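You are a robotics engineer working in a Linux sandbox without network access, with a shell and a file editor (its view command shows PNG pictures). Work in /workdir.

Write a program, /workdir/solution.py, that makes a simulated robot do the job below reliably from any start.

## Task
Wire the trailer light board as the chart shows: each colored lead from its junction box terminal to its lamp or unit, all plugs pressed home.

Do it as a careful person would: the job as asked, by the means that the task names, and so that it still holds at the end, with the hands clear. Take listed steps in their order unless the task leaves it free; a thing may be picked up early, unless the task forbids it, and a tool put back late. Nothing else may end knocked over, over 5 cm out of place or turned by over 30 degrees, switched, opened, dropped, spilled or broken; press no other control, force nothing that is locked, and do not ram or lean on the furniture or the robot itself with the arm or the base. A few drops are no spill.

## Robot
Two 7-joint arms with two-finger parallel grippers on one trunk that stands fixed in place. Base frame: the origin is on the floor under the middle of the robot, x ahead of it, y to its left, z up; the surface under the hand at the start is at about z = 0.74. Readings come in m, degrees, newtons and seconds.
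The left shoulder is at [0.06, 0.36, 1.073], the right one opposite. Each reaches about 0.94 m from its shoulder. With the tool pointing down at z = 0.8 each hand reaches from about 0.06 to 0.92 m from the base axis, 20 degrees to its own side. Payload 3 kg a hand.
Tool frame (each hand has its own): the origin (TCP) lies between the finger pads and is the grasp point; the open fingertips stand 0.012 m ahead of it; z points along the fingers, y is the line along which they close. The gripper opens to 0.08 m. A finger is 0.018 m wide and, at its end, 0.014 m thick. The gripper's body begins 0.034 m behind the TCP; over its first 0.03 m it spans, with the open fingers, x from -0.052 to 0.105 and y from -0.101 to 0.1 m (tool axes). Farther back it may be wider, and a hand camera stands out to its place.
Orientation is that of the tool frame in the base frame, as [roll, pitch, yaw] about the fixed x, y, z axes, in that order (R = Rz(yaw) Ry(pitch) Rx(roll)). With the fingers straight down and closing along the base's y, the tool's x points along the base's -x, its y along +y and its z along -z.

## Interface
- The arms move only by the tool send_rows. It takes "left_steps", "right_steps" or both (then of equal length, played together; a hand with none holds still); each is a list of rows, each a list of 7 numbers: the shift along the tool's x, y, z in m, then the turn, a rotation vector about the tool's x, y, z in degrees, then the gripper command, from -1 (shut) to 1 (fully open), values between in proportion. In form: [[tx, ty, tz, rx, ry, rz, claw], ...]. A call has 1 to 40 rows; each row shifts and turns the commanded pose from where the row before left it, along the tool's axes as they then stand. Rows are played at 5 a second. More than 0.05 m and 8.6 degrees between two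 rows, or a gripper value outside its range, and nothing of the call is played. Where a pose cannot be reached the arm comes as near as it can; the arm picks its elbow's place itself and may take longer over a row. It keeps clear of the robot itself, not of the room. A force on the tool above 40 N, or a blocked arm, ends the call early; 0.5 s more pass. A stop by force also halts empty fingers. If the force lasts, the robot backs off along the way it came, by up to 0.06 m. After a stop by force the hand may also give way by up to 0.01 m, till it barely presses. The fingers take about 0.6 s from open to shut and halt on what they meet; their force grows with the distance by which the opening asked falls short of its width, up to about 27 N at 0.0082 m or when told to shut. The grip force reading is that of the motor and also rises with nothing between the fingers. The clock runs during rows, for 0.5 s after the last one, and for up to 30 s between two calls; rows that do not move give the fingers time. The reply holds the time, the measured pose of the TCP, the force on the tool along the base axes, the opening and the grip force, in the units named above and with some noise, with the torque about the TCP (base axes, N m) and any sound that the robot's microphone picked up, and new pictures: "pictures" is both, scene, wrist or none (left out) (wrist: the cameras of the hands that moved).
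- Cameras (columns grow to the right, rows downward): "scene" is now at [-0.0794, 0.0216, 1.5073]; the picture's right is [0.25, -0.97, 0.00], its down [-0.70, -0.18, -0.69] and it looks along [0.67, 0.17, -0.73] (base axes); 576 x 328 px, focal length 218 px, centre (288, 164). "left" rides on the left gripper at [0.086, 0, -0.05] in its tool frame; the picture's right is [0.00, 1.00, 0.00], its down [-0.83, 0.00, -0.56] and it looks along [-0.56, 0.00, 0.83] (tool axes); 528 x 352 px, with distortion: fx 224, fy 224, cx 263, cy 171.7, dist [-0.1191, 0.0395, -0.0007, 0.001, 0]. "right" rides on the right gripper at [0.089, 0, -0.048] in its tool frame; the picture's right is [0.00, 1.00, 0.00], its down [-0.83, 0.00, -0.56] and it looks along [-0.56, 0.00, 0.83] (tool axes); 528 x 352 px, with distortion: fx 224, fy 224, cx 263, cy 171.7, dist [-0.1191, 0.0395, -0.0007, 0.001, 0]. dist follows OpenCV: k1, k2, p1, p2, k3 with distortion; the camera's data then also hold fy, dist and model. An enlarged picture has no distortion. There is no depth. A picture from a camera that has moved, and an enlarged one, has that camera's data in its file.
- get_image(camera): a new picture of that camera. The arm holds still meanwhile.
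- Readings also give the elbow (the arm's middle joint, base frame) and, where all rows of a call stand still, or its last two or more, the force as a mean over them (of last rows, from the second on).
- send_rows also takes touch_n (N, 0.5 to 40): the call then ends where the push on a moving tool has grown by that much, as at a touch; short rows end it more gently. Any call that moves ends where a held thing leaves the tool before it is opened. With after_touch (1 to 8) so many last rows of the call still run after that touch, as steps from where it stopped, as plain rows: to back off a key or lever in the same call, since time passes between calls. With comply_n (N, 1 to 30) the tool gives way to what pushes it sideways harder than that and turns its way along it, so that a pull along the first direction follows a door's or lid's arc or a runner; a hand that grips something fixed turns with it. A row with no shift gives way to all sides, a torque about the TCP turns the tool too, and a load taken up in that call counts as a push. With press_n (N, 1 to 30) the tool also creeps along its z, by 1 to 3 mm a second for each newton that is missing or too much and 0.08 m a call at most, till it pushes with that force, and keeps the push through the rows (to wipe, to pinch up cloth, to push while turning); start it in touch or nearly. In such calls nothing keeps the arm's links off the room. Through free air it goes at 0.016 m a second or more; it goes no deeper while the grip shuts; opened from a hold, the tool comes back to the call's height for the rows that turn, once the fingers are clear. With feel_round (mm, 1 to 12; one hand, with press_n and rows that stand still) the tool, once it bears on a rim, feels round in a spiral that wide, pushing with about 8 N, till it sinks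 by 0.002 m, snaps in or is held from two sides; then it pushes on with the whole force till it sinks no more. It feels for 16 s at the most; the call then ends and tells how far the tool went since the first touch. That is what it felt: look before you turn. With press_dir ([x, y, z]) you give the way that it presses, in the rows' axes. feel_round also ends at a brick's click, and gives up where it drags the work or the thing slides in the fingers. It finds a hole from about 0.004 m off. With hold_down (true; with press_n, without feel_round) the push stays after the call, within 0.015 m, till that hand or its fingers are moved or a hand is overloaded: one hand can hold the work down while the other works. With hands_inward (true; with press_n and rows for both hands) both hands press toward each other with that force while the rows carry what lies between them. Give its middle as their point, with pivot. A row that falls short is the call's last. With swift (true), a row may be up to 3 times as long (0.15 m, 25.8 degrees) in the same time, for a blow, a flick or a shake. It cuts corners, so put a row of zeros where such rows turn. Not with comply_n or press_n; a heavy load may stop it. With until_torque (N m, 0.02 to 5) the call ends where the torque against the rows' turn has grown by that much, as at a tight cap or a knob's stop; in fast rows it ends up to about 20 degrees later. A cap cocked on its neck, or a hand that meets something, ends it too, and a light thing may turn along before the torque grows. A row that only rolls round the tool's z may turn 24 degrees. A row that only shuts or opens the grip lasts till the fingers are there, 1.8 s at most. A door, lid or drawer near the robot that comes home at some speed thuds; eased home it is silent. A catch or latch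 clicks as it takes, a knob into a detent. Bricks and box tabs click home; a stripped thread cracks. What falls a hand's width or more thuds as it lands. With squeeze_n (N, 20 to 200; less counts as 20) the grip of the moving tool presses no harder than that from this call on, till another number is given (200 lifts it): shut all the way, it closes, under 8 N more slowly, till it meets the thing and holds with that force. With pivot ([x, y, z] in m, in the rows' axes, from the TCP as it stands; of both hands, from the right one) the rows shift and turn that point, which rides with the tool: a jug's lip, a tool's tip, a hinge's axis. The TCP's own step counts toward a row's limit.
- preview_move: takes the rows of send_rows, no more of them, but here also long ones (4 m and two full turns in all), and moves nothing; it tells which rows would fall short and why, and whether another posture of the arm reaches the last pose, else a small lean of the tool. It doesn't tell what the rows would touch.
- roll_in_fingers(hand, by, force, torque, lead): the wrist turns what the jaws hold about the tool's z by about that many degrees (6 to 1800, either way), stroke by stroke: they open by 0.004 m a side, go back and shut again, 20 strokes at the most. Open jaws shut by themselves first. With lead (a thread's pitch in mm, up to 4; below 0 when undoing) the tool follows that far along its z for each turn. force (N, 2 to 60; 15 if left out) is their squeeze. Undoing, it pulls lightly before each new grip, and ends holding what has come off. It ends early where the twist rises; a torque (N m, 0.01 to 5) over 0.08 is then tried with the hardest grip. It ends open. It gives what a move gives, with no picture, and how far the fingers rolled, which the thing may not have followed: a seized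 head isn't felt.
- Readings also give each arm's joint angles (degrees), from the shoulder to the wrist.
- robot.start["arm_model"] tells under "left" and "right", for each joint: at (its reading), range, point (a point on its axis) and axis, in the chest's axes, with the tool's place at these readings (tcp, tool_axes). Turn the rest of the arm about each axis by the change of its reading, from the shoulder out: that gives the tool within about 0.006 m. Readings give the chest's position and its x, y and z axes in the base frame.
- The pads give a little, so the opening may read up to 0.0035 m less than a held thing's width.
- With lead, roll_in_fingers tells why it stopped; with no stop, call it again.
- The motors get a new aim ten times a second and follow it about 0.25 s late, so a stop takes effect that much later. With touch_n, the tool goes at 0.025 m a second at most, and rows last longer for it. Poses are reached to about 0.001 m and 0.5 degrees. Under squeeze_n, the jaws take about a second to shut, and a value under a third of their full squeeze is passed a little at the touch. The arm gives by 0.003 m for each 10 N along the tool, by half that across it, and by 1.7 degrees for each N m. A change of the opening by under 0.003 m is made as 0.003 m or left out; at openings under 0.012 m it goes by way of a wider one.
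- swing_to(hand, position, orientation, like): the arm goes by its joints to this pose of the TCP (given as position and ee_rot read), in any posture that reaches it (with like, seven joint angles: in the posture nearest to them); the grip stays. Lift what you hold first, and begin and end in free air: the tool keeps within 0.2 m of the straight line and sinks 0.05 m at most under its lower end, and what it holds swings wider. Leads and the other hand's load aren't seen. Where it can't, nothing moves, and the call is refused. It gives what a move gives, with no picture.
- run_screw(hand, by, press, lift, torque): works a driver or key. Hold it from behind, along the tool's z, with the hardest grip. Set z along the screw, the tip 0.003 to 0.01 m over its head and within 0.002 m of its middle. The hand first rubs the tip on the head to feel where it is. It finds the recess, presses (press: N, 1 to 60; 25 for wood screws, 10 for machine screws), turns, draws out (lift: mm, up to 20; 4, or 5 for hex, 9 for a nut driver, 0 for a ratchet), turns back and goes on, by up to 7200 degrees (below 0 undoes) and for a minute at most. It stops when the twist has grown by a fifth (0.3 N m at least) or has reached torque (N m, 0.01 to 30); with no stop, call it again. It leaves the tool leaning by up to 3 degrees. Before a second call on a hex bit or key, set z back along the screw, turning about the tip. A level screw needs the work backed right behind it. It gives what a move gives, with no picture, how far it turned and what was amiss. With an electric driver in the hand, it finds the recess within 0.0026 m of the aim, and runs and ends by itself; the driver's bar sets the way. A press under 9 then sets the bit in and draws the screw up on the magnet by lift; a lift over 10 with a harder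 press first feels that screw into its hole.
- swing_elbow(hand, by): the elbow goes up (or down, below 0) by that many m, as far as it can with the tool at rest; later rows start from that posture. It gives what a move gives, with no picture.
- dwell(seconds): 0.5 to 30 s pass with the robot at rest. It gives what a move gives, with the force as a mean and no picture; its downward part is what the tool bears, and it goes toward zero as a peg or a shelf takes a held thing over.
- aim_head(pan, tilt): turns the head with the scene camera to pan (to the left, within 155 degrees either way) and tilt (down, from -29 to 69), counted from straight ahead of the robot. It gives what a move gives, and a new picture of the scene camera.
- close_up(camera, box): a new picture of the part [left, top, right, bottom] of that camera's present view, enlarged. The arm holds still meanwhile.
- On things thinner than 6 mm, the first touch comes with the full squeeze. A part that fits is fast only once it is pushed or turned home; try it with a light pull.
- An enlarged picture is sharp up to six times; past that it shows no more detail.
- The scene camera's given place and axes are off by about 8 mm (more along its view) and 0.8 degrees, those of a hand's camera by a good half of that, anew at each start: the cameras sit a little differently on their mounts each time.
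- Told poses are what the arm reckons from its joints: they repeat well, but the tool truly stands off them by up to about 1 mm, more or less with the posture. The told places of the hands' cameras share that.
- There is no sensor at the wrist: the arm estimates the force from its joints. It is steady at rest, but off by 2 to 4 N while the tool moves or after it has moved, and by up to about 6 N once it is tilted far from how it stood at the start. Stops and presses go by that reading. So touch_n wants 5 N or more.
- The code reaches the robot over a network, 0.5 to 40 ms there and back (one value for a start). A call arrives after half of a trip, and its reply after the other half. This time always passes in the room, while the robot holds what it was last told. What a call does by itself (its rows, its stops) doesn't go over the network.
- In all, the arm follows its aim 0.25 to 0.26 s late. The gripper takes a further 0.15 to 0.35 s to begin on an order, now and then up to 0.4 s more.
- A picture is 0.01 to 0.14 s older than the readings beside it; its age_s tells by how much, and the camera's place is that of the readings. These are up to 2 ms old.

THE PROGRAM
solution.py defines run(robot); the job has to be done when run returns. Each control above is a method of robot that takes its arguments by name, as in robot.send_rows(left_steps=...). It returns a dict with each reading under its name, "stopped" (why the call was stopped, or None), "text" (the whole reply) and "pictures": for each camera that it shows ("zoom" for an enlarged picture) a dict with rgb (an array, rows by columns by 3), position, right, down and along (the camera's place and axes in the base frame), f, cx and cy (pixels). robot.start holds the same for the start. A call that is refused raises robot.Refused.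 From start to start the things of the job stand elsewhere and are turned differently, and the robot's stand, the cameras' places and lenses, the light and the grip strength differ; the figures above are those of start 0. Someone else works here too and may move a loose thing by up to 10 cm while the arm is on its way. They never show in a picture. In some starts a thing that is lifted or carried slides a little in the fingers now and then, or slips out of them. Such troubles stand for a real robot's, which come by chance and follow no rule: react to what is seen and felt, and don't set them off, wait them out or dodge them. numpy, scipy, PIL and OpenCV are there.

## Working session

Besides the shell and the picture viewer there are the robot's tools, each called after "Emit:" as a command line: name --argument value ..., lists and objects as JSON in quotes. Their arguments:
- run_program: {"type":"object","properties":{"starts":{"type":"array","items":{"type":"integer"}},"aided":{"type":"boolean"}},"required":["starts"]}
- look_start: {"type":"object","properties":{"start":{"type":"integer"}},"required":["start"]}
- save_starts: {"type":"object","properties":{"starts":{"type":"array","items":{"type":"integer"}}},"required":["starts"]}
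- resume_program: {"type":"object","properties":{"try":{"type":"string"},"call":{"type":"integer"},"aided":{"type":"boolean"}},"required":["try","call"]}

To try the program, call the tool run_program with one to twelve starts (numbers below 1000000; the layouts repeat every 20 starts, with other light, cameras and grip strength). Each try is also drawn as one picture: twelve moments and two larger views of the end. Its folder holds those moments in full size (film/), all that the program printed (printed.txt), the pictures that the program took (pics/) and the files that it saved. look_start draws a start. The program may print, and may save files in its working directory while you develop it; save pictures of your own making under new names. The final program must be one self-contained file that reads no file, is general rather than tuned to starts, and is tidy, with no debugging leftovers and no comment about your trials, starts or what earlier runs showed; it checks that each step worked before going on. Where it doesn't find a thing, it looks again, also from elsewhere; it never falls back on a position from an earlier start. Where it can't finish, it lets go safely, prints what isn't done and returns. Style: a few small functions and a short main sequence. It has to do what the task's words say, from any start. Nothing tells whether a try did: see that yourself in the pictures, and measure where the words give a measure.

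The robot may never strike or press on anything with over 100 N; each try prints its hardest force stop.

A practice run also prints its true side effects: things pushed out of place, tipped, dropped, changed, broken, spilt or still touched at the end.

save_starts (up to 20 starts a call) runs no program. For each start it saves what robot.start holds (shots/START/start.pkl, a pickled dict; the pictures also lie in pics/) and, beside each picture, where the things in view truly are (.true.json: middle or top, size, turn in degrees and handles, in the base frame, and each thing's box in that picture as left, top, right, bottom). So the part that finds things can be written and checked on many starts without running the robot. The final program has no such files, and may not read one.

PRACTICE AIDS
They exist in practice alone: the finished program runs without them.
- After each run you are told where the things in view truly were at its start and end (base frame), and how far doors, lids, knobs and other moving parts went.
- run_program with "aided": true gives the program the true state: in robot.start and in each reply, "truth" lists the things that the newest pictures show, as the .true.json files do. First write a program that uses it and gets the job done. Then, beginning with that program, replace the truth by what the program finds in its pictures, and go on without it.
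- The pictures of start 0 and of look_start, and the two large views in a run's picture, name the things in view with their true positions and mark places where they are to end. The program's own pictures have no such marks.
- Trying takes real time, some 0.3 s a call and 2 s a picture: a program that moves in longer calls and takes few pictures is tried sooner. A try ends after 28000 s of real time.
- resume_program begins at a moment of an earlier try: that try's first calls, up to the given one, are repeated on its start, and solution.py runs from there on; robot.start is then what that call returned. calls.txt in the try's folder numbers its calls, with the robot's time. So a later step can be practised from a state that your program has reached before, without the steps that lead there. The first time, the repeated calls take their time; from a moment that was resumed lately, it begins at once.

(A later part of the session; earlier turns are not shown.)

```bash
cd /workdir; ls; ls src runs
```

```text
dv.py
lib.py
mk.sh
mont.py
old
pics
runs
shots
solution.py
src
start0
t_brown.py
t_fit.py
t_spot.py
t_survey.py
t_tint.py
tab.py
view
runs:
002_start0
003_start0
004_start0
005_start0
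006_start0
007_start0
008_start0
009_start0
010_start0
011_start0
012_start0
012_start2
013_start21
013_start24
013_start29
013_start30
013_start31
013_start33
013_start34
013_start35
013_start36
013_start38
014_start2
015_start2

src:
a_motion.py
b_see.py
c_plug.py
p_proto.py
p_scan.py
x_ins.py
```

```bash
cd /workdir; cat src/a_motion.py; cat src/b_see.py
```

```text
"""Wires the trailer light board.

A plug lies flat but has to go in upright, so one hand (the giver) picks it up by its sides
and passes it to the other (the inserter), which takes it from behind and presses it home.
"""
import cv2
import numpy as np
from scipy import ndimage
from scipy.optimize import least_squares, minimize
from scipy.spatial.transform import Rotation

AHEAD, LEFT, UP = np.eye(3)
DOWN = Rotation.from_euler("y", 180, degrees=True)


class Trouble(Exception):
    """A step did not work."""


def unit(v):
    return np.asarray(v, float) / np.linalg.norm(v)


def turn(axis, degrees):
    return Rotation.from_euler(axis, degrees, degrees=True)


def facing(yaw, tilt=0):
    """Fingers down. At yaw 0 the camera is on the robot's side; a tilt above 0 raises it."""
    return turn("z", yaw) * DOWN * turn("y", tilt)


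def frame(z, x):
    z = unit(z)
    x = unit(x - (x @ z) * z)
    return Rotation.from_matrix(np.c_[x, np.cross(z, x), z])


class Arm:
    def __init__(self, robot, readings, name):
        self.robot, self.readings, self.name = robot, readings, name
        self.side = 1 if name == "left" else -1
        self.shoulder = np.array([0.06, 0.36 * self.side, 1.073])
        self.outward = -90 * self.side
        self.gap, self.camera_offset = 0.08, np.zeros(6)

    def read(self, what):
        return np.array(self.readings[f"{self.name}_{what}"])

    @property
    def pose(self):
        return self.read("position"), Rotation.from_euler("xyz", self.read("ee_rot"), degrees=True)

    @property
    def holds(self):
        return self.gap == 0 and 0.009 < self.read("opening") < 0.018

    def angles(self, rot):
        """An orientation as a lean and a yaw within the wrist's range, to be blended."""
        q = (rot * DOWN.inv()).as_quat()
        middle = -65 * self.side
        yaw = (np.degrees(2 * np.arctan2(q[2], q[3])) - middle + 180) % 360 - 180 + middle
        return np.r_[(rot * DOWN.inv() * turn("z", -yaw)).as_rotvec(degrees=True), yaw]

    def count(self, start, end, step):
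        swing = np.linalg.norm(self.angles(end[1]) - self.angles(start[1]))
        return int(np.ceil(max(1, np.linalg.norm(end[0] - start[0]) / step, swing / 7)))

    def rows(self, start, end, count):
        (p, rot), rows = start, []
        for t in np.arange(1, count + 1) / count:
            a = (1 - t) * self.angles(start[1]) + t * self.angles(end[1])
            q, to = (1 - t) * start[0] + t * end[0], Rotation.from_rotvec(a[:3], degrees=True) * facing(a[3])
            rows.append(np.r_[rot.inv().apply(q - p), (rot.inv() * to).as_rotvec(degrees=True),
                              self.gap / 0.04 - 1].tolist())
            p, rot = q, to
        return rows

    def go(self, *poses, gap=None, **options):
        self.gap = self.gap if gap is None else gap
        move({self: poses}, **options)

    def shift(self, by, **options):
        p, rot = self.pose
        self.go((p + by, rot), **options)

    def grip(self, gap):
        self.go(gap=gap, rest=4)

    def park(self):
        """Returns to a place high at the arm's own side, in its plain posture."""
        place = np.array([0.45, 0.42 * self.side, 1.03])
        self.go((place, facing(0)), loose=True)
        self.readings.update(self.robot.swing_to(hand=self.name, position=place.tolist(), orientation=[180, 0, 180],
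                                                 like=[0, -20, 0, 140, 0, 30, 0]))


def move(routes, step=0.04, rest=0, loose=False):
    """Takes one or both arms through their poses, in step with each other."""
    arms = list(routes)
    at, rows = {arm: arm.pose for arm in arms}, {arm: [] for arm in arms}
    for poses in zip(*routes.values()):
        count = max(arm.count(at[arm], pose, step) for arm, pose in zip(arms, poses))
        for arm, pose in zip(arms, poses):
            rows[arm] += arm.rows(at[arm], pose, count)
            at[arm] = pose
    for arm in arms:
        rows[arm] += [[0, 0, 0, 0, 0, 0, arm.gap / 0.04 - 1]] * rest
    for first in range(0, len(rows[arms[0]]), 40):
        reply = arms[0].robot.send_rows(**{f"{arm.name}_steps": rows[arm][first:first + 40] for arm in arms})
        arms[0].readings.update(reply)
        if reply["stopped"]:
            raise Trouble(f"a move was stopped: {reply['stopped']}")
    for arm in arms:
        if not loose and np.linalg.norm(arm.pose[0] - at[arm][0]) > 0.015:
            raise Trouble(f"the {arm.name} hand fell short of its place")


# The board: socket tops in its own frame, and the chart as (terminal, lamp or unit) for each lead.
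SOCKETS = {
    "LEFT": (0, 0.105), "GROUND": (0, 0.063), "BRAKE": (0, 0.021),
    "TAIL": (0, -0.021), "BACKUP": (0, -0.063), "RIGHT": (0, -0.105),
    "LEFT LAMP": (0.075, 0.124), "LICENSE LAMP": (0.075, 0.024), "RIGHT LAMP": (0.075, -0.076),
    "BRAKE BOX": (-0.079, 0.124), "GROUND BLOCK": (-0.079, 0.024), "BACKUP LAMP": (-0.079, -0.076),
}
CHART = {
    "blue": ("BRAKE", "BRAKE BOX"), "white": ("GROUND", "GROUND BLOCK"), "brown": ("TAIL", "LICENSE LAMP"),
    "purple": ("BACKUP", "BACKUP LAMP"), "green": ("RIGHT", "RIGHT LAMP"), "yellow": ("LEFT", "LEFT LAMP"),
}
BOARD_HEIGHT = 0.042
CAMERA_PLACE, CAMERA_AXES = np.array([0.087, 0, -0.049]), np.array([[0, 1, 0], [-0.827, 0, -0.562], [-0.562, 0, 0.827]])


class View:
    """A picture without distortion, its camera corrected by an offset (shift, rotation vector)."""

    def __init__(self, picture, offset=np.zeros(6)):
        self.picture, self.rgb = picture, np.float32(picture["rgb"])
        axes = np.array([picture["right"], picture["down"], picture["along"]])
        self.position = picture["position"] + offset[:3] @ axes
        self.axes = Rotation.from_rotvec(offset[3:]).as_matrix() @ axes

    def project(self, points):
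        q = (points - self.position) @ self.axes.T
        return q[..., :2] / q[..., 2:] * self.picture["f"] + [self.picture["cx"], self.picture["cy"]]

    def sample(self, points):
        uv = np.float32(self.project(points))
        return cv2.remap(self.rgb, uv, None, cv2.INTER_LINEAR, borderValue=(np.nan,) * 3)


def grid(centre, half, pitch):
    """Points of a level square; rows run along x and columns along y."""
    ticks = np.arange(-round(half / pitch), round(half / pitch) + 1) * pitch
    return centre + ticks[:, None, None] * AHEAD + ticks[None, :, None] * LEFT


def look(arm, point, radius):
    """An enlarged picture of what lies within the radius of the point, by the hand's camera."""
    p, rot = arm.pose
    q = CAMERA_AXES @ (rot.inv().apply(point - p) - CAMERA_PLACE)
    size, xy = np.array([528, 352]), q[:2] / q[2]
    half = size * np.clip(224 * radius / q[2] / 352, 0.1, 0.5)
    middle = np.clip(size / 2 + 224 * xy / (1 + 0.1 * xy @ xy), half, size - half)
    box = np.r_[middle - half, middle + half].round().astype(int).tolist()
    return View(arm.robot.close_up(camera=arm.name, box=box)["pictures"]["zoom"], arm.camera_offset)


def aim_camera(arm, target, rot, distance):
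    place = target - rot.apply(CAMERA_PLACE + distance * CAMERA_AXES[2])
    arm.go((place, rot), rest=2, loose=True)


def spot_board(view):
    """The board's rough place in a wide view: a patch of its outline that is cooler than the wood round it."""
    points = grid(np.array([0.65, 0.1, 0.782]), 0.5, 0.004)
    rgb = view.sample(points)
    warmth = (rgb[..., 0] - rgb[..., 2]) / (rgb.sum(2) + 30)
    x, y, _ = grid(np.zeros(3), 0.172, 0.004).transpose(2, 0, 1)
    wood = ~((abs(y) < 0.14) & (x < 0.095) & (x > -0.14) & ~((abs(y) < 0.05) & (x < -0.058)))
    fit = cv2.matchTemplate(np.nan_to_num(warmth, nan=np.nanmedian(warmth)), np.float32(wood[:-10]),
                            cv2.TM_CCOEFF_NORMED)
    row, column = np.unravel_index(fit.argmax(), fit.shape)
    return points[row + 43, column + 43]


def find_holes(view, centre, half):
    """Places near the centre, at its height, that look like a socket: a dark hole in a bright ring."""
    points = grid(centre, half, 0.0004)
    grey = np.nan_to_num(view.sample(points).min(2))
    radius = np.linalg.norm(grid(np.zeros(3), 0.0052, 0.0004), axis=2)
    ring, hole = np.exp(-((radius - 0.0034) / 0.0006) ** 2), 1 / (1 + np.exp((radius - 0.0028) / 0.0002))
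    fit = np.pad(np.max([cv2.matchTemplate(grey, np.float32(ring * brightness - hole), cv2.TM_CCOEFF_NORMED)
                         for brightness in (0.3, 1.5, 6)], axis=0), 13)
    found = []
    for r, c in np.argwhere((fit == ndimage.maximum_filter(fit, 15)) & (fit > 0.68)):
        nudge = [(a - d) / (a - 2 * b + d) / 2 for a, b, d in (fit[r - 1:r + 2, c], fit[r, c - 1:c + 2])]
        found.append(points[r, c] + 0.0004 * np.r_[nudge, 0])
    return np.reshape(found, (-1, 3))


def socket_places(board):
    """All sockets of a board given as x, y, z and yaw."""
    return board[:3] + turn("z", board[3]).apply([(*xy, 0) for xy in SOCKETS.values()])


def match_sockets(holes, board):
    """Pairs (socket number, hole) for the placing of the board, near the given one, that explains most holes."""
    best = []
    for yaw in range(-30, 31, 2):
        gaps = holes[None] - socket_places(np.r_[board[:3], board[3] + yaw])[:, None]
        for shift in gaps[np.linalg.norm(gaps, axis=2) < 0.07]:
            pairs = np.argwhere(np.linalg.norm(gaps - shift, axis=2) < 0.006)
            if len(pairs) > len(best):
                best = [(number, holes[hole]) for number, hole in pairs]
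    return best if len(best) >= 7 else []


def survey(arm, board):
    """Views the sockets from several sides. Gives the board's pose and corrects the hand's camera."""
    sightings, centre = [], board[:3] - 0.01 * AHEAD
    for yaw, tilt, distance in ((0, 0, 0.27), (-0.4, -10, 0.27), (0.2, -22, 0.27), (0.5, 12, 0.25), (1, 0, 0.23)):
        aim_camera(arm, centre, facing(yaw * arm.outward, tilt), distance)
        view = look(arm, centre, 0.125)
        pairs = match_sockets(find_holes(view, centre, 0.2), board)
        if pairs:
            sightings.append((view.picture, [n for n, _ in pairs], view.project(np.array([h for _, h in pairs]))))
    if len(sightings) < 3:
        raise Trouble("the board's sockets were not found")

    def misses(x):
        return np.concatenate([(View(picture, x[4:]).project(socket_places(x[:4])[numbers]) - seen).ravel()
                               for picture, numbers, seen in sightings] + [x[4:7] * 50])

    fit = least_squares(misses, np.r_[board, arm.camera_offset], loss="soft_l1", f_scale=0.3, x_scale="jac")
    arm.camera_offset = fit.x[4:]
    return fit.x[:4]
```

```bash
cd /workdir; cat src/c_plug.py; cat src/p_proto.py
```

```text
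# Colours against the wood: logarithms of red to green and of blue to green, and a share of the brightness.
TINTS = {"white": (-0.21, 0.40, 0.12), "brown": (0.20, 0.12, -0.08), "yellow": (-0.16, -0.45, 0.05),
         "blue": (-0.66, 0.95, -0.02), "purple": (0.17, 1.16, 0.03), "green": (-1.0, -0.16, -0.07),
         "wood": (0, 0, 0), "shade": (0.05, -0.1, -0.12), "stain": (-0.02, 0.13, -0.08),
         "grey": (-0.22, 0.5, -0.25), "orange": (0.65, -0.1, -0.1)}
# A plug's parts as (start, end, radius at the start, radius at the end), measured back from its tip.
PIN, BODY, RELIEF = (0, 0.009, 0.0027, 0.0027), (0.009, 0.038, 0.007, 0.007), (0.038, 0.048, 0.0043, 0.0027)


def tint_names(views, points):
    """The name of the nearest tint at each point."""
    total, seen = 0, 0
    for view in views:
        red, green, blue = view.rgb.transpose(2, 0, 1)
        wood = np.median(view.rgb[(red > 1.3 * blue) & (green > 1.15 * blue)], axis=0)
        r, g, b = np.log((view.sample(points) + 10) / (wood + 10)).transpose(2, 0, 1)
        total, seen = total + np.nan_to_num(np.dstack([r - g, b - g, 0.1 * (r + g + b)])), seen + np.isfinite(r)
    tint = total / np.maximum(seen, 1)[..., None]
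    return np.array(list(TINTS))[np.linalg.norm(tint[:, :, None] - list(TINTS.values()), axis=3).argmin(2)]


def spot_plugs(views, centre, half, colour):
    """Plugs of this colour as (score, tip, direction), best first: a body on the wood with a cord at its rear."""
    points, patch = grid(centre, half, 0.0015), grid(np.zeros(3), 0.039, 0.0015)
    names, directions = tint_names(views, points), turn("z", np.arange(0, 360, 12)).apply(AHEAD)
    own, wood = np.float32(names == colour), np.float32(np.isin(names, ("wood", "shade", "stain")))
    scores = []
    for direction in directions:
        along, across = patch @ direction, abs(patch @ np.cross(UP, direction))
        rim = (abs(along - 0.006) < 0.021) & (across < 0.014) & ((along > 0.023) | (across > 0.01))
        parts = ((own, (abs(along) < 0.014) & (across < 0.0062)), (wood, rim),
                 (own, (abs(along + 0.027) < 0.008) & (across < 0.003)),
                 (own, (abs(along - 0.027) < 0.008) & (across < 0.003)))
        body, around, cord, front = (cv2.filter2D(mask, -1, np.float32(part / part.sum())) for mask, part in parts)
        scores.append(body ** 2 * around * np.clip(0.3 + cord - front, 0, 1))
    best, which = np.max(scores, axis=0), np.argmax(scores, axis=0)
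    found = []
    while best.max() > 0.2:
        peak = np.unravel_index(best.argmax(), best.shape)
        found.append((best[peak], points[peak] + 0.0235 * directions[which[peak]], directions[which[peak]]))
        best[np.linalg.norm(points - points[peak], axis=2) < 0.03] = 0
    return found


def outline(view, tip, axis):
    """A plug's outline in the picture, as curves: the sides of body and relief, the body's rims and the tip."""
    ray = unit(tip - 0.023 * axis - view.position)
    side = unit(np.cross(axis, ray))
    bulge = np.cross(axis, side) * np.sign(ray @ axis)
    t = np.linspace(0.08, 0.92, 16)[:, None]
    cos, sin = np.cos(np.pi * t), np.sin(np.pi * t)
    curves = [tip - (start + (end - start) * t) * axis + sign * (first + (last - first) * t) * side
              for start, end, first, last in (BODY, RELIEF) for sign in (1, -1)]
    curves += [tip - back * axis + BODY[2] * (cos * side + sign * sin * bulge)
               for back, sign in ((BODY[0], 1), (BODY[1], -1))]
    curves.append(tip + PIN[2] * (cos * side + sin * np.cross(ray, side) * np.sign(np.cross(ray, side) @ axis) - axis))
    return view.project(np.array(curves))


def edge_strength(view, blur):
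    """A function that tells how well the picture's edges follow the outline of a plug, from 0 to 1."""
    smooth = cv2.GaussianBlur(np.log(view.rgb + 20), None, blur)
    slopes = [cv2.Sobel(smooth, -1, dx, 1 - dx, scale=blur / 8) for dx in (1, 0)]

    def strength(tip, axis):
        curves = outline(view, tip, axis)
        along = np.gradient(curves, axis=1)
        along /= np.linalg.norm(along, axis=2, keepdims=True)
        dx, dy = (cv2.remap(slope, np.float32(curves), None, cv2.INTER_LINEAR) for slope in slopes)
        across = np.linalg.norm(dx * along[..., 1:] - dy * along[..., :1], axis=2)
        return np.average((across / (across + 0.1)).mean(1), weights=[2, 2, 0.5, 0.5, 1.5, 1, 0.5])

    return strength


def fit_plug(view, place, tries):
    """Fits the outline. place(x) gives tip and axis for three numbers (mm, mm, degrees); tries are x to begin at."""
    rough, fine = edge_strength(view, 2.5), edge_strength(view, 1.0)
    fits = []
    for x in sorted(tries, key=lambda x: -rough(*place(x)))[:4]:
        for strength, reach in ((rough, 0.8), (fine, 0.3)):
            x = minimize(lambda x: -strength(*place(x)), x, method="Nelder-Mead", options={
                "initial_simplex": x + reach * np.r_[np.zeros((1, 3)), np.diag([1, 1, 3])], "xatol": 0.03}).x
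        fits.append((fine(*place(x)), *place(x)))
    return max(fits, key=lambda fit: fit[0])


def spread(*ranges):
    return np.stack(np.meshgrid(*[np.arange(-reach, reach + 0.01, step) for reach, step in ranges]), -1).reshape(-1, 3)


def fit_lying(view, tip, direction):
    def place(x):
        axis = turn("z", x[2]).apply(direction)
        return tip + np.r_[x[:2], 0] / 1000 + 0.023 * (axis - direction), axis

    return fit_plug(view, place, spread((3, 1), (3, 1), (12, 4)))


def fit_held(view, pose, tip, axis):
    """Fits a plug that may have slid and turned between the pads, from tip and axis in the tool's frame."""
    def place(x):
        turned = turn("y", x[2]).apply(axis)
        slid = tip + 0.03 * (turned - axis) + (x[0] * axis + x[1] * np.cross(LEFT, axis)) / 1000
        return pose[0] + pose[1].apply(slid), pose[1].apply(turned)

    return fit_plug(view, place, spread((9, 1), (5, 1.25), (20, 5)))


np.set_printoptions(precision=4, suppress=True, linewidth=200)
TABLE=0.74
def extras(r):
    return [l for l in r['text'].split('\n') if not l.startswith(('left_','right_','time_s','chest','head','stops so','left joints allow','right joints allow','picture','truth'))]
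_move=move
def move(routes,**kw):
    try: _move(routes,**kw)
    finally:
        for a,poses in routes.items():
            r=a.readings; e=a.pose[0]-poses[-1][0] if poses else np.zeros(3)
            if extras(r) or np.linalg.norm(e)>0.003 or np.linalg.norm(a.read('ft_force'))>8:
                print('   ! t',r['time_s'],a.name,'err',e,'F',a.read('ft_force'),'q',a.read('joint angles'),extras(r))

import pickle
LOG=[]; KNOWN={}
def shot(a,tag,point,radius,**info):
    p,rot=a.pose
    class Spy:
        def close_up(s,**k):
            s.r=real.close_up(**k); return s.r
    real=a.robot; spy=a.robot=Spy()
    v=look(a,np.array(point),radius); a.robot=real
    pic=dict(v.picture); pic['rgb']=cv2.imencode('.png',np.array(pic['rgb']))[1]
    T=spy.r.get('truth',[])
    LOG.append(dict(tag=tag,arm=a.name,pic=pic,offset=a.camera_offset,p=p,rot=rot.as_matrix(),truth=T,point=np.array(point),**info))
    return T
def tplug(T,col,near):
    t=min([t for t in T if t['name']==col+' plug'],key=lambda t:np.linalg.norm(np.array(t['centre'])-near))
    return np.array(t['centre']),turn('z',t['yaw']).apply(LEFT),t['tilt']
def scene(a,pt,half):
    c=a.robot.start['pictures']['scene']
    d=np.array(pt)-c['position']; z=d@c['along']
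    u=c['cx']+c['f']*(d@c['right'])/z; v=c['cy']+c['f']*(d@c['down'])/z; w=c['f']*half/z
    H,W=c['rgb'].shape[:2]
    a.robot.close_up(camera='scene',box=[int(max(0,u-w)),int(max(0,v-w*H/W)),int(min(W,u+w)),int(min(H,v+w*H/W))])
def scan(a,centre):
    aim_camera(a,centre,facing(0,12),0.47)
    for dx in (-0.14,0.14):
        for dy in (-0.16,0.16):
            for t in shot(a,'scan',centre+[dx,dy,0],0.135,centre=centre):
                if t['name'].endswith('plug'): KNOWN.setdefault(t['name'][:-5],{})[tuple(t['centre'])]=t
def pick(a,col,c,d):
    R=frame(-UP,d); p=c+0.013*d; p[2]=0.7537
    a.go((p+0.08*UP,R),gap=0.034,rest=2)
    c,e,tilt=tplug(shot(a,'near',c,0.055,col=col),col,c); d=e*np.sign(e@d)
    print('pick',a.name,col,c,d,tilt,'q',a.read('joint angles')); R=frame(-UP,d); p=c+0.013*d; p[2]=0.7537
    a.go((p+0.02*UP,R),(p,R),step=0.02,rest=1)
    a.grip(0)
    if not a.holds: raise Trouble('missed')
LEAN=12
def presenting(g): return facing(g.outward,-45)
def hand_over(g,i,col):
    pg,Rg=g.pose; d=Rg.apply([1,0,0]); tip=pg+Rg.apply([0.011,0,0.0067])
    shot(g,'side',tip-0.015*d,0.03,col=col)
    Ri=frame(d,-AHEAD)*turn('y',-LEAN); pi=tip-0.032*d-Ri.apply([0,0,0.005])
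    i.go((pi+Ri.apply([0.05,0,-0.07]),Ri),gap=0.036,rest=2)
    shot(i,'meet',tip-0.024*d,0.04,col=col)
    i.go((pi+Ri.apply([0.04,0,-0.008]),Ri),(pi,Ri),step=0.015,rest=1)
    i.grip(0); print('   taken',i.read('opening'),i.read('ft_force'),g.read('ft_force'),'qi',i.read('joint angles'),'qg',g.read('joint angles'))
    g.grip(0.034)
    g.go((pg+Rg.apply([0.02,0,-0.05]),Rg),(pg+[0,0.2*g.side,0.08],facing(g.outward,-20)))
def lay(a,R,x,y,z):
    s=a.side
    a.go((np.array([x,y-0.30*s,1.02]),R))
    a.go((np.array([x,y-0.26*s,0.95]),R),(np.array([x,y-0.12*s,z+0.03]),R),(np.array([x,y,z]),R),step=0.025)
def insert(i,col,S,R):
    off=-R.apply([0,0,0.005])+0.032*UP
    i.go((S+off+0.015*UP,R),step=0.025,rest=2)
    T=shot(i,'held',S+0.028*UP,0.033,col=col,S=S); c,_,tilt=tplug(T,col,i.pose[0])
    print('   above: centre off',c-S-0.039*UP,'tilt',tilt,'tcp off',i.pose[0]-S-off-0.015*UP,'q',i.read('joint angles'))
    f0=i.read('ft_force'); way=unit(R.apply(UP)-UP)
    i.go((S+off+0.001*UP,R),rest=2)
    snapped=False
    for target in (16,20,26,32,32,32):
        f=(i.read('ft_force')-f0)[2]
        i.shift(way*max(target-f,3)/3200+(-0.003*UP if target==16 else 0),step=0.004,rest=2,loose=True)
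        print('     push',i.pose[0]-S-off,i.read('ft_force')-f0)
        if 'snap' in i.readings['text']: snapped=True; break
    for k in range(2): i.shift(-way*((i.read('ft_force')-f0)[2]-2)/3200,rest=2,loose=True)
    print('     eased',i.pose[0]-S-off,i.read('ft_force')-f0,'SNAP' if snapped else 'NO SNAP')
    i.grip(0.026); i.shift(0.1*UP,step=0.025,rest=1)
    print('   after',tplug(shot(i,'after',S+0.02*UP,0.05,col=col,S=S),col,S),S)
def wire(i,g,col,S1,S2,c,d,B0):
    xs=B0[0]-0.255; s=i.side
    if np.sign(c[1]-B0[1])==s:
        i.go((np.r_[c[:2],1.0],frame(-UP,d)),loose=True)
        pick(i,col,c,d); i.shift([-0.02,0,0.29],loose=True); i.go((np.array([xs,i.pose[0][1],1.04]),i.pose[1]))
        R=facing(i.outward); lay(i,R,xs,0.2*s,0.756); i.grip(0.034); i.shift(0.1*UP)
        i.park(); c,d=np.array([xs,-0.075*s,0.747]),-s*LEFT
    g.go((np.r_[c[:2],1.0],frame(-UP,d)),loose=True)
    pick(g,col,c,d); g.shift([-0.02,0,0.29],loose=True)
    g.go((np.array([xs,g.pose[0][1],1.04]),g.pose[1]),(np.array([xs,-0.06*s,1.02]),presenting(g)),rest=1)
    hand_over(g,i,col)
    R=facing(i.outward,-LEAN)
    g.go((np.array([xs,-0.36*s,1.0]),facing(g.outward)))
    lay(i,R,xs,0.24*s,0.80)
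    c=np.array([xs,0.03*s,0.747]); aim_camera(g,c,facing(g.outward),0.25)
    c,d,tilt=tplug(shot(g,'laid',c,0.1,col=col),col,c); d*=-np.sign(d[1]*s); print('   laid',c,d,tilt,'from',c-i.pose[0])
    pick(g,col,c,d)
    rel=np.array([0,-0.12*s,0.03]); pi=i.pose[0]
    up=np.r_[pi[:2],0.93]; over=np.r_[S1[:2],0.93]
    move({i:[(up,R),(over,R),(S1+0.06*UP,R)],g:[(up+rel,presenting(g)),(over+rel,presenting(g)),(S1+[0,-0.11*s,0.13],presenting(g))]},step=0.03)
    insert(i,col,S1,R)
    H=S1+[-0.08,-0.03*s,0.135]
    i.go((S1+[-0.1,0.13*s,0.2],R))
    g.go((H,presenting(g)),step=0.025,rest=1)
    hand_over(g,i,col)
    g.park()
    R=facing(0,-LEAN)
    i.go((np.r_[(S1[:2]+S2[:2])/2,0.92],R),(S2+0.09*UP,R),step=0.025)
    insert(i,col,S2,R)
    i.park()
    scene(i,B0+[-0.02,0,0.02],0.22)
def run(robot):
    readings=dict(robot.start); L,Rr=Arm(robot,readings,'left'),Arm(robot,readings,'right')
    try:
        L.park(); Rr.park()
        b0=np.r_[spot_board(View(robot.close_up(camera='scene',box=[0,0,576,328])['pictures']['zoom'])),0]; print(b0); bs=[]
        for a in (L,Rr):
            bs.append(survey(a,b0)); print(a.name,bs[-1],a.camera_offset)
            scan(a,np.r_[bs[-1][:2]+[0,0.33*a.side],0.747]); a.park()
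        board=np.mean(bs,0); S=dict(zip(SOCKETS,socket_places(board)))
        for col,(n1,n2) in CHART.items():
            P=sorted(KNOWN[col],key=lambda c:abs(c[1]-board[1])); c=np.array(P[-1]); d=turn('z',KNOWN[col][P[-1]]['yaw']).apply(LEFT); d*=np.sign(d[1]*(c[1]-board[1]))
            i=min((L,Rr),key=lambda a:np.linalg.norm((S[n2]-a.shoulder)[:2])); g=L if i is Rr else Rr
            print('==',col,i.name,len(P),readings['time_s'])
            wire(i,g,col,S[n1],S[n2],c,d,board[:3])
    finally:
        pickle.dump(LOG,open('log.pkl','wb'))
```

```bash
cd /workdir; cat src/x_ins.py; cat src/p_scan.py; cat dv.py; cat t_spot.py; cat mk.sh
```

```text
np.set_printoptions(precision=1, suppress=True, linewidth=200)
def extras(r):
    return [l for l in r['text'].split('\n') if not l.startswith(('left_','right_','time_s','chest','head','stops so','left joints allow','right joints allow','picture','truth'))]
def run(robot):
    i=Arm(robot,dict(robot.start),'left'); i.gap=0
    p0,R=i.pose; f0=i.read('ft_force'); t0=i.read('wrist_torque'); base=p0-0.015*UP+np.array(OFF)/1000
    def show(tag):
        print(tag,round(i.readings['time_s'],1),(i.pose[0]-base)*1000,(i.pose[1]*R.inv()).as_rotvec(degrees=True),'F',i.read('ft_force')-f0,'T',(i.read('wrist_torque')-t0)*100,extras(i.readings))
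        return 'snap' in i.readings['text']
    i.go((base+0.003*UP,R),rest=2); show('over')
    down=R.inv().apply(-UP).tolist(); still=[0,0,0,0,0,0,-1]
    if MODE=='feel':
        i.readings.update(robot.send_rows(left_steps=[still]*20,press_n=30,press_dir=down,feel_round=4)); show('feel')
    if MODE=='press':
        for n in (8,16,24,30):
            i.readings.update(robot.send_rows(left_steps=[still]*8,press_n=n,press_dir=down,hold_down=True))
            if show('press'): break
    if MODE=='servo':
        out=unit((base-i.shoulder)*[1,1,0])
        i.go((base-0.003*UP,R),rest=2,step=0.003,loose=True); show('in')
        for k in range(12):
            f=(i.read('ft_force')-f0)[2]; df=min(6,31-f); p=i.pose[0]
            i.go((np.r_[base[:2],p[2]]-df*(UP/3200+out*FF),R),rest=2,loose=True)
            if show('push'): break
    r=robot.get_image(camera='left'); print([(t['centre'],t['tilt']) for t in r['truth'] if t['name']=='blue plug'])

np.set_printoptions(precision=4, suppress=True, linewidth=200)
TABLE=0.74
def extras(r):
    return [l for l in r['text'].split('\n') if not l.startswith(('left_','right_','time_s','chest','head','stops so','left joints allow','right joints allow','picture','truth'))]
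_move=move
def move(routes,**kw):
    try: _move(routes,**kw)
    finally:
        for a,poses in routes.items():
            r=a.readings; e=a.pose[0]-poses[-1][0] if poses else np.zeros(3)
            if extras(r) or np.linalg.norm(e)>0.003 or np.linalg.norm(a.read('ft_force'))>8:
                print('   ! t',r['time_s'],a.name,'err',e,'F',a.read('ft_force'),'q',a.read('joint angles'),extras(r))

import pickle
LOG=[]; KNOWN={}
def shot(a,tag,point,radius,**info):
    p,rot=a.pose
    class Spy:
        def close_up(s,**k):
            s.r=real.close_up(**k); return s.r
    real=a.robot; spy=a.robot=Spy()
    v=look(a,np.array(point),radius); a.robot=real
    pic=dict(v.picture); pic['rgb']=cv2.imencode('.png',np.array(pic['rgb']))[1]
    T=spy.r.get('truth',[])
    LOG.append(dict(tag=tag,arm=a.name,pic=pic,offset=a.camera_offset,p=p,rot=rot.as_matrix(),truth=T,point=np.array(point),**info))
    return T
def tplug(T,col,near):
    t=min([t for t in T if t['name']==col+' plug'],key=lambda t:np.linalg.norm(np.array(t['centre'])-near))
    return np.array(t['centre']),turn('z',t['yaw']).apply(LEFT),t['tilt']
def scene(a,pt,half):
    c=a.robot.start['pictures']['scene']
    d=np.array(pt)-c['position']; z=d@c['along']
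    u=c['cx']+c['f']*(d@c['right'])/z; v=c['cy']+c['f']*(d@c['down'])/z; w=c['f']*half/z
    H,W=c['rgb'].shape[:2]
    a.robot.close_up(camera='scene',box=[int(max(0,u-w)),int(max(0,v-w*H/W)),int(min(W,u+w)),int(min(H,v+w*H/W))])
def scan(a,centre):
    aim_camera(a,centre,facing(0,12),0.47)
    for dx in (-0.14,0.14):
        for dy in (-0.16,0.16):
            for t in shot(a,'scan',centre+[dx,dy,0],0.135,centre=centre):
                if t['name'].endswith('plug'): KNOWN.setdefault(t['name'][:-5],{})[tuple(t['centre'])]=t
def pick(a,col,c,d):
    R=frame(-UP,d); p=c+0.013*d; p[2]=0.7537
    a.go((p+0.08*UP,R),gap=0.034,rest=2)
    c,e,tilt=tplug(shot(a,'near',c,0.055,col=col),col,c); d=e*np.sign(e@d)
    print('pick',a.name,col,c,d,tilt,'q',a.read('joint angles')); R=frame(-UP,d); p=c+0.013*d; p[2]=0.7537
    a.go((p+0.02*UP,R),(p,R),step=0.02,rest=1)
    a.grip(0)
    if not a.holds: raise Trouble('missed')
LEAN=12
def presenting(g): return facing(g.outward,-45)
def hand_over(g,i,col):
    pg,Rg=g.pose; d=Rg.apply([1,0,0]); tip=pg+Rg.apply([0.011,0,0.0067])
    shot(g,'side',tip-0.015*d,0.03,col=col)
    Ri=frame(d,-AHEAD)*turn('y',-LEAN); pi=tip-0.032*d-Ri.apply([0,0,0.005])
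    i.go((pi+Ri.apply([0.05,0,-0.07]),Ri),gap=0.036,rest=2)
    shot(i,'meet',tip-0.024*d,0.04,col=col)
    i.go((pi+Ri.apply([0.04,0,-0.008]),Ri),(pi,Ri),step=0.015,rest=1)
    i.grip(0); print('   taken',i.read('opening'),i.read('ft_force'),g.read('ft_force'),'qi',i.read('joint angles'),'qg',g.read('joint angles'))
    g.grip(0.034)
    g.go((pg+Rg.apply([0.02,0,-0.05]),Rg),(pg+[0,0.2*g.side,0.08],facing(g.outward,-20)))
def lay(a,R,x,y,z):
    s=a.side
    a.go((np.array([x,y-0.30*s,1.02]),R))
    a.go((np.array([x,y-0.26*s,0.95]),R),(np.array([x,y-0.12*s,z+0.03]),R),(np.array([x,y,z]),R),step=0.025)
def insert(i,col,S,R):
    off=-R.apply([0,0,0.005])+0.032*UP
    i.go((S+off+0.015*UP,R),step=0.025,rest=2)
    T=shot(i,'held',S+0.028*UP,0.033,col=col,S=S); c,_,tilt=tplug(T,col,i.pose[0])
    print('   above: centre off',c-S-0.039*UP,'tilt',tilt,'tcp off',i.pose[0]-S-off-0.015*UP,'q',i.read('joint angles'))
    f0=i.read('ft_force'); way=unit(R.apply(UP)-UP)
    i.go((S+off+0.001*UP,R),rest=2)
    snapped=False
    for target in (16,20,26,32,32,32):
        f=(i.read('ft_force')-f0)[2]
        i.shift(way*max(target-f,3)/3200+(-0.003*UP if target==16 else 0),step=0.004,rest=2,loose=True)
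        print('     push',i.pose[0]-S-off,i.read('ft_force')-f0)
        if 'snap' in i.readings['text']: snapped=True; break
    for k in range(2): i.shift(-way*((i.read('ft_force')-f0)[2]-2)/3200,rest=2,loose=True)
    print('     eased',i.pose[0]-S-off,i.read('ft_force')-f0,'SNAP' if snapped else 'NO SNAP')
    i.grip(0.026); i.shift(0.1*UP,step=0.025,rest=1)
    print('   after',tplug(shot(i,'after',S+0.02*UP,0.05,col=col,S=S),col,S),S)
def wire(i,g,col,S1,S2,c,d,B0):
    xs=B0[0]-0.255; s=i.side
    if np.sign(c[1]-B0[1])==s:
        i.go((np.r_[c[:2],1.0],frame(-UP,d)),loose=True)
        pick(i,col,c,d); i.shift([-0.02,0,0.29],loose=True); i.go((np.array([xs,i.pose[0][1],1.04]),i.pose[1]))
        R=facing(i.outward); lay(i,R,xs,0.2*s,0.756); i.grip(0.034); i.shift(0.1*UP)
        i.park(); c,d=np.array([xs,-0.075*s,0.747]),-s*LEFT
    g.go((np.r_[c[:2],1.0],frame(-UP,d)),loose=True)
    pick(g,col,c,d); g.shift([-0.02,0,0.29],loose=True)
    g.go((np.array([xs,g.pose[0][1],1.04]),g.pose[1]),(np.array([xs,-0.06*s,1.02]),presenting(g)),rest=1)
    hand_over(g,i,col)
    R=facing(i.outward,-LEAN)
    g.go((np.array([xs,-0.36*s,1.0]),facing(g.outward)))
    lay(i,R,xs,0.24*s,0.80)
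    c=np.array([xs,0.03*s,0.747]); aim_camera(g,c,facing(g.outward),0.25)
    c,d,tilt=tplug(shot(g,'laid',c,0.1,col=col),col,c); d*=-np.sign(d[1]*s); print('   laid',c,d,tilt,'from',c-i.pose[0])
    pick(g,col,c,d)
    rel=np.array([0,-0.12*s,0.03]); pi=i.pose[0]
    up=np.r_[pi[:2],0.93]; over=np.r_[S1[:2],0.93]
    move({i:[(up,R),(over,R),(S1+0.06*UP,R)],g:[(up+rel,presenting(g)),(over+rel,presenting(g)),(S1+[0,-0.11*s,0.13],presenting(g))]},step=0.03)
    insert(i,col,S1,R)
    H=S1+[-0.08,-0.03*s,0.135]
    i.go((S1+[-0.1,0.13*s,0.2],R))
    g.go((H,presenting(g)),step=0.025,rest=1)
    hand_over(g,i,col)
    g.park()
    R=facing(0,-LEAN)
    i.go((np.r_[(S1[:2]+S2[:2])/2,0.92],R),(S2+0.09*UP,R),step=0.025)
    insert(i,col,S2,R)
    i.park()
    scene(i,B0+[-0.02,0,0.02],0.22)
def run(robot):
    readings=dict(robot.start); L,Rr=Arm(robot,readings,'left'),Arm(robot,readings,'right')
    try:
        move({a:[(np.array([0.42,0.45*a.side,1.05]),facing(0))] for a in (L,Rr)})
        b0=np.r_[spot_board(View(robot.close_up(camera='scene',box=[0,0,576,328])['pictures']['zoom'])),0]; print(b0); bs=[]
        for a in (L,Rr):
            bs.append(survey(a,b0)); print(a.name,bs[-1],a.camera_offset)
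            t=readings['time_s']; scan(a,np.r_[bs[-1][:2]+[0.02,0.35*a.side],0.747])
        board=np.mean(bs,0); S=dict(zip(SOCKETS,socket_places(board)))
        LOG[0]['board']=board
        for col,(n1,n2) in []:
            P=sorted(KNOWN[col],key=lambda c:abs(c[1]-board[1])); c=np.array(P[-1]); d=turn('z',KNOWN[col][P[-1]]['yaw']).apply(LEFT); d*=np.sign(d[1]*(c[1]-board[1]))
            i=min((L,Rr),key=lambda a:np.linalg.norm((S[n2]-a.shoulder)[:2])); g=L if i is Rr else Rr
            print('==',col,i.name,len(P),readings['time_s'])
            wire(i,g,col,S[n1],S[n2],c,d,board[:3])
    finally:
        pickle.dump(LOG,open('log.pkl','wb'))
import pickle, cv2, numpy as np
from mont import mont
np.set_printoptions(precision=4, suppress=True, linewidth=170)
def load(run):
    L=pickle.load(open(f'runs/{run}/log.pkl','rb'))
    for e in L: e['pic']['rgb']=cv2.imdecode(e['pic']['rgb'],1); e['run']=run
    return L
from lib import *
from dv import *
import glob,time
runs=[r.split('/')[1] for r in sorted(glob.glob('runs/01[23]_*'))]
for run in runs:
    L=load(run); line=run[4:]+' '
    t0=time.time()
    for col in TINTS:
        F=[]
        for a in ('left','right'):
            E=[e for e in L if e['tag']=='scan' and e['arm']==a]
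            F+=spot_plugs([View(e['pic'],e['offset']) for e in E],E[0]['centre'],0.3,col)
        F.sort(key=lambda f:-f[0]); d=F[0][1]-F[1][1]
        line+='%s %s%s| '%(col[:2],' '.join('%.2f'%f[0] for f in F[:3]),'' if 0.28<np.linalg.norm(d)<0.33 and F[0][2]@d>0.2 and F[1][2]@d<-0.2 else ' BAD')
    print(line,round(time.time()-t0,1))
mk () 
{ 
    ( cat src/a_motion.py src/x_ins.py;
    echo "MODE='$1'; OFF=$2; FF=${3:-0.000125}" ) > solution.py
}
```

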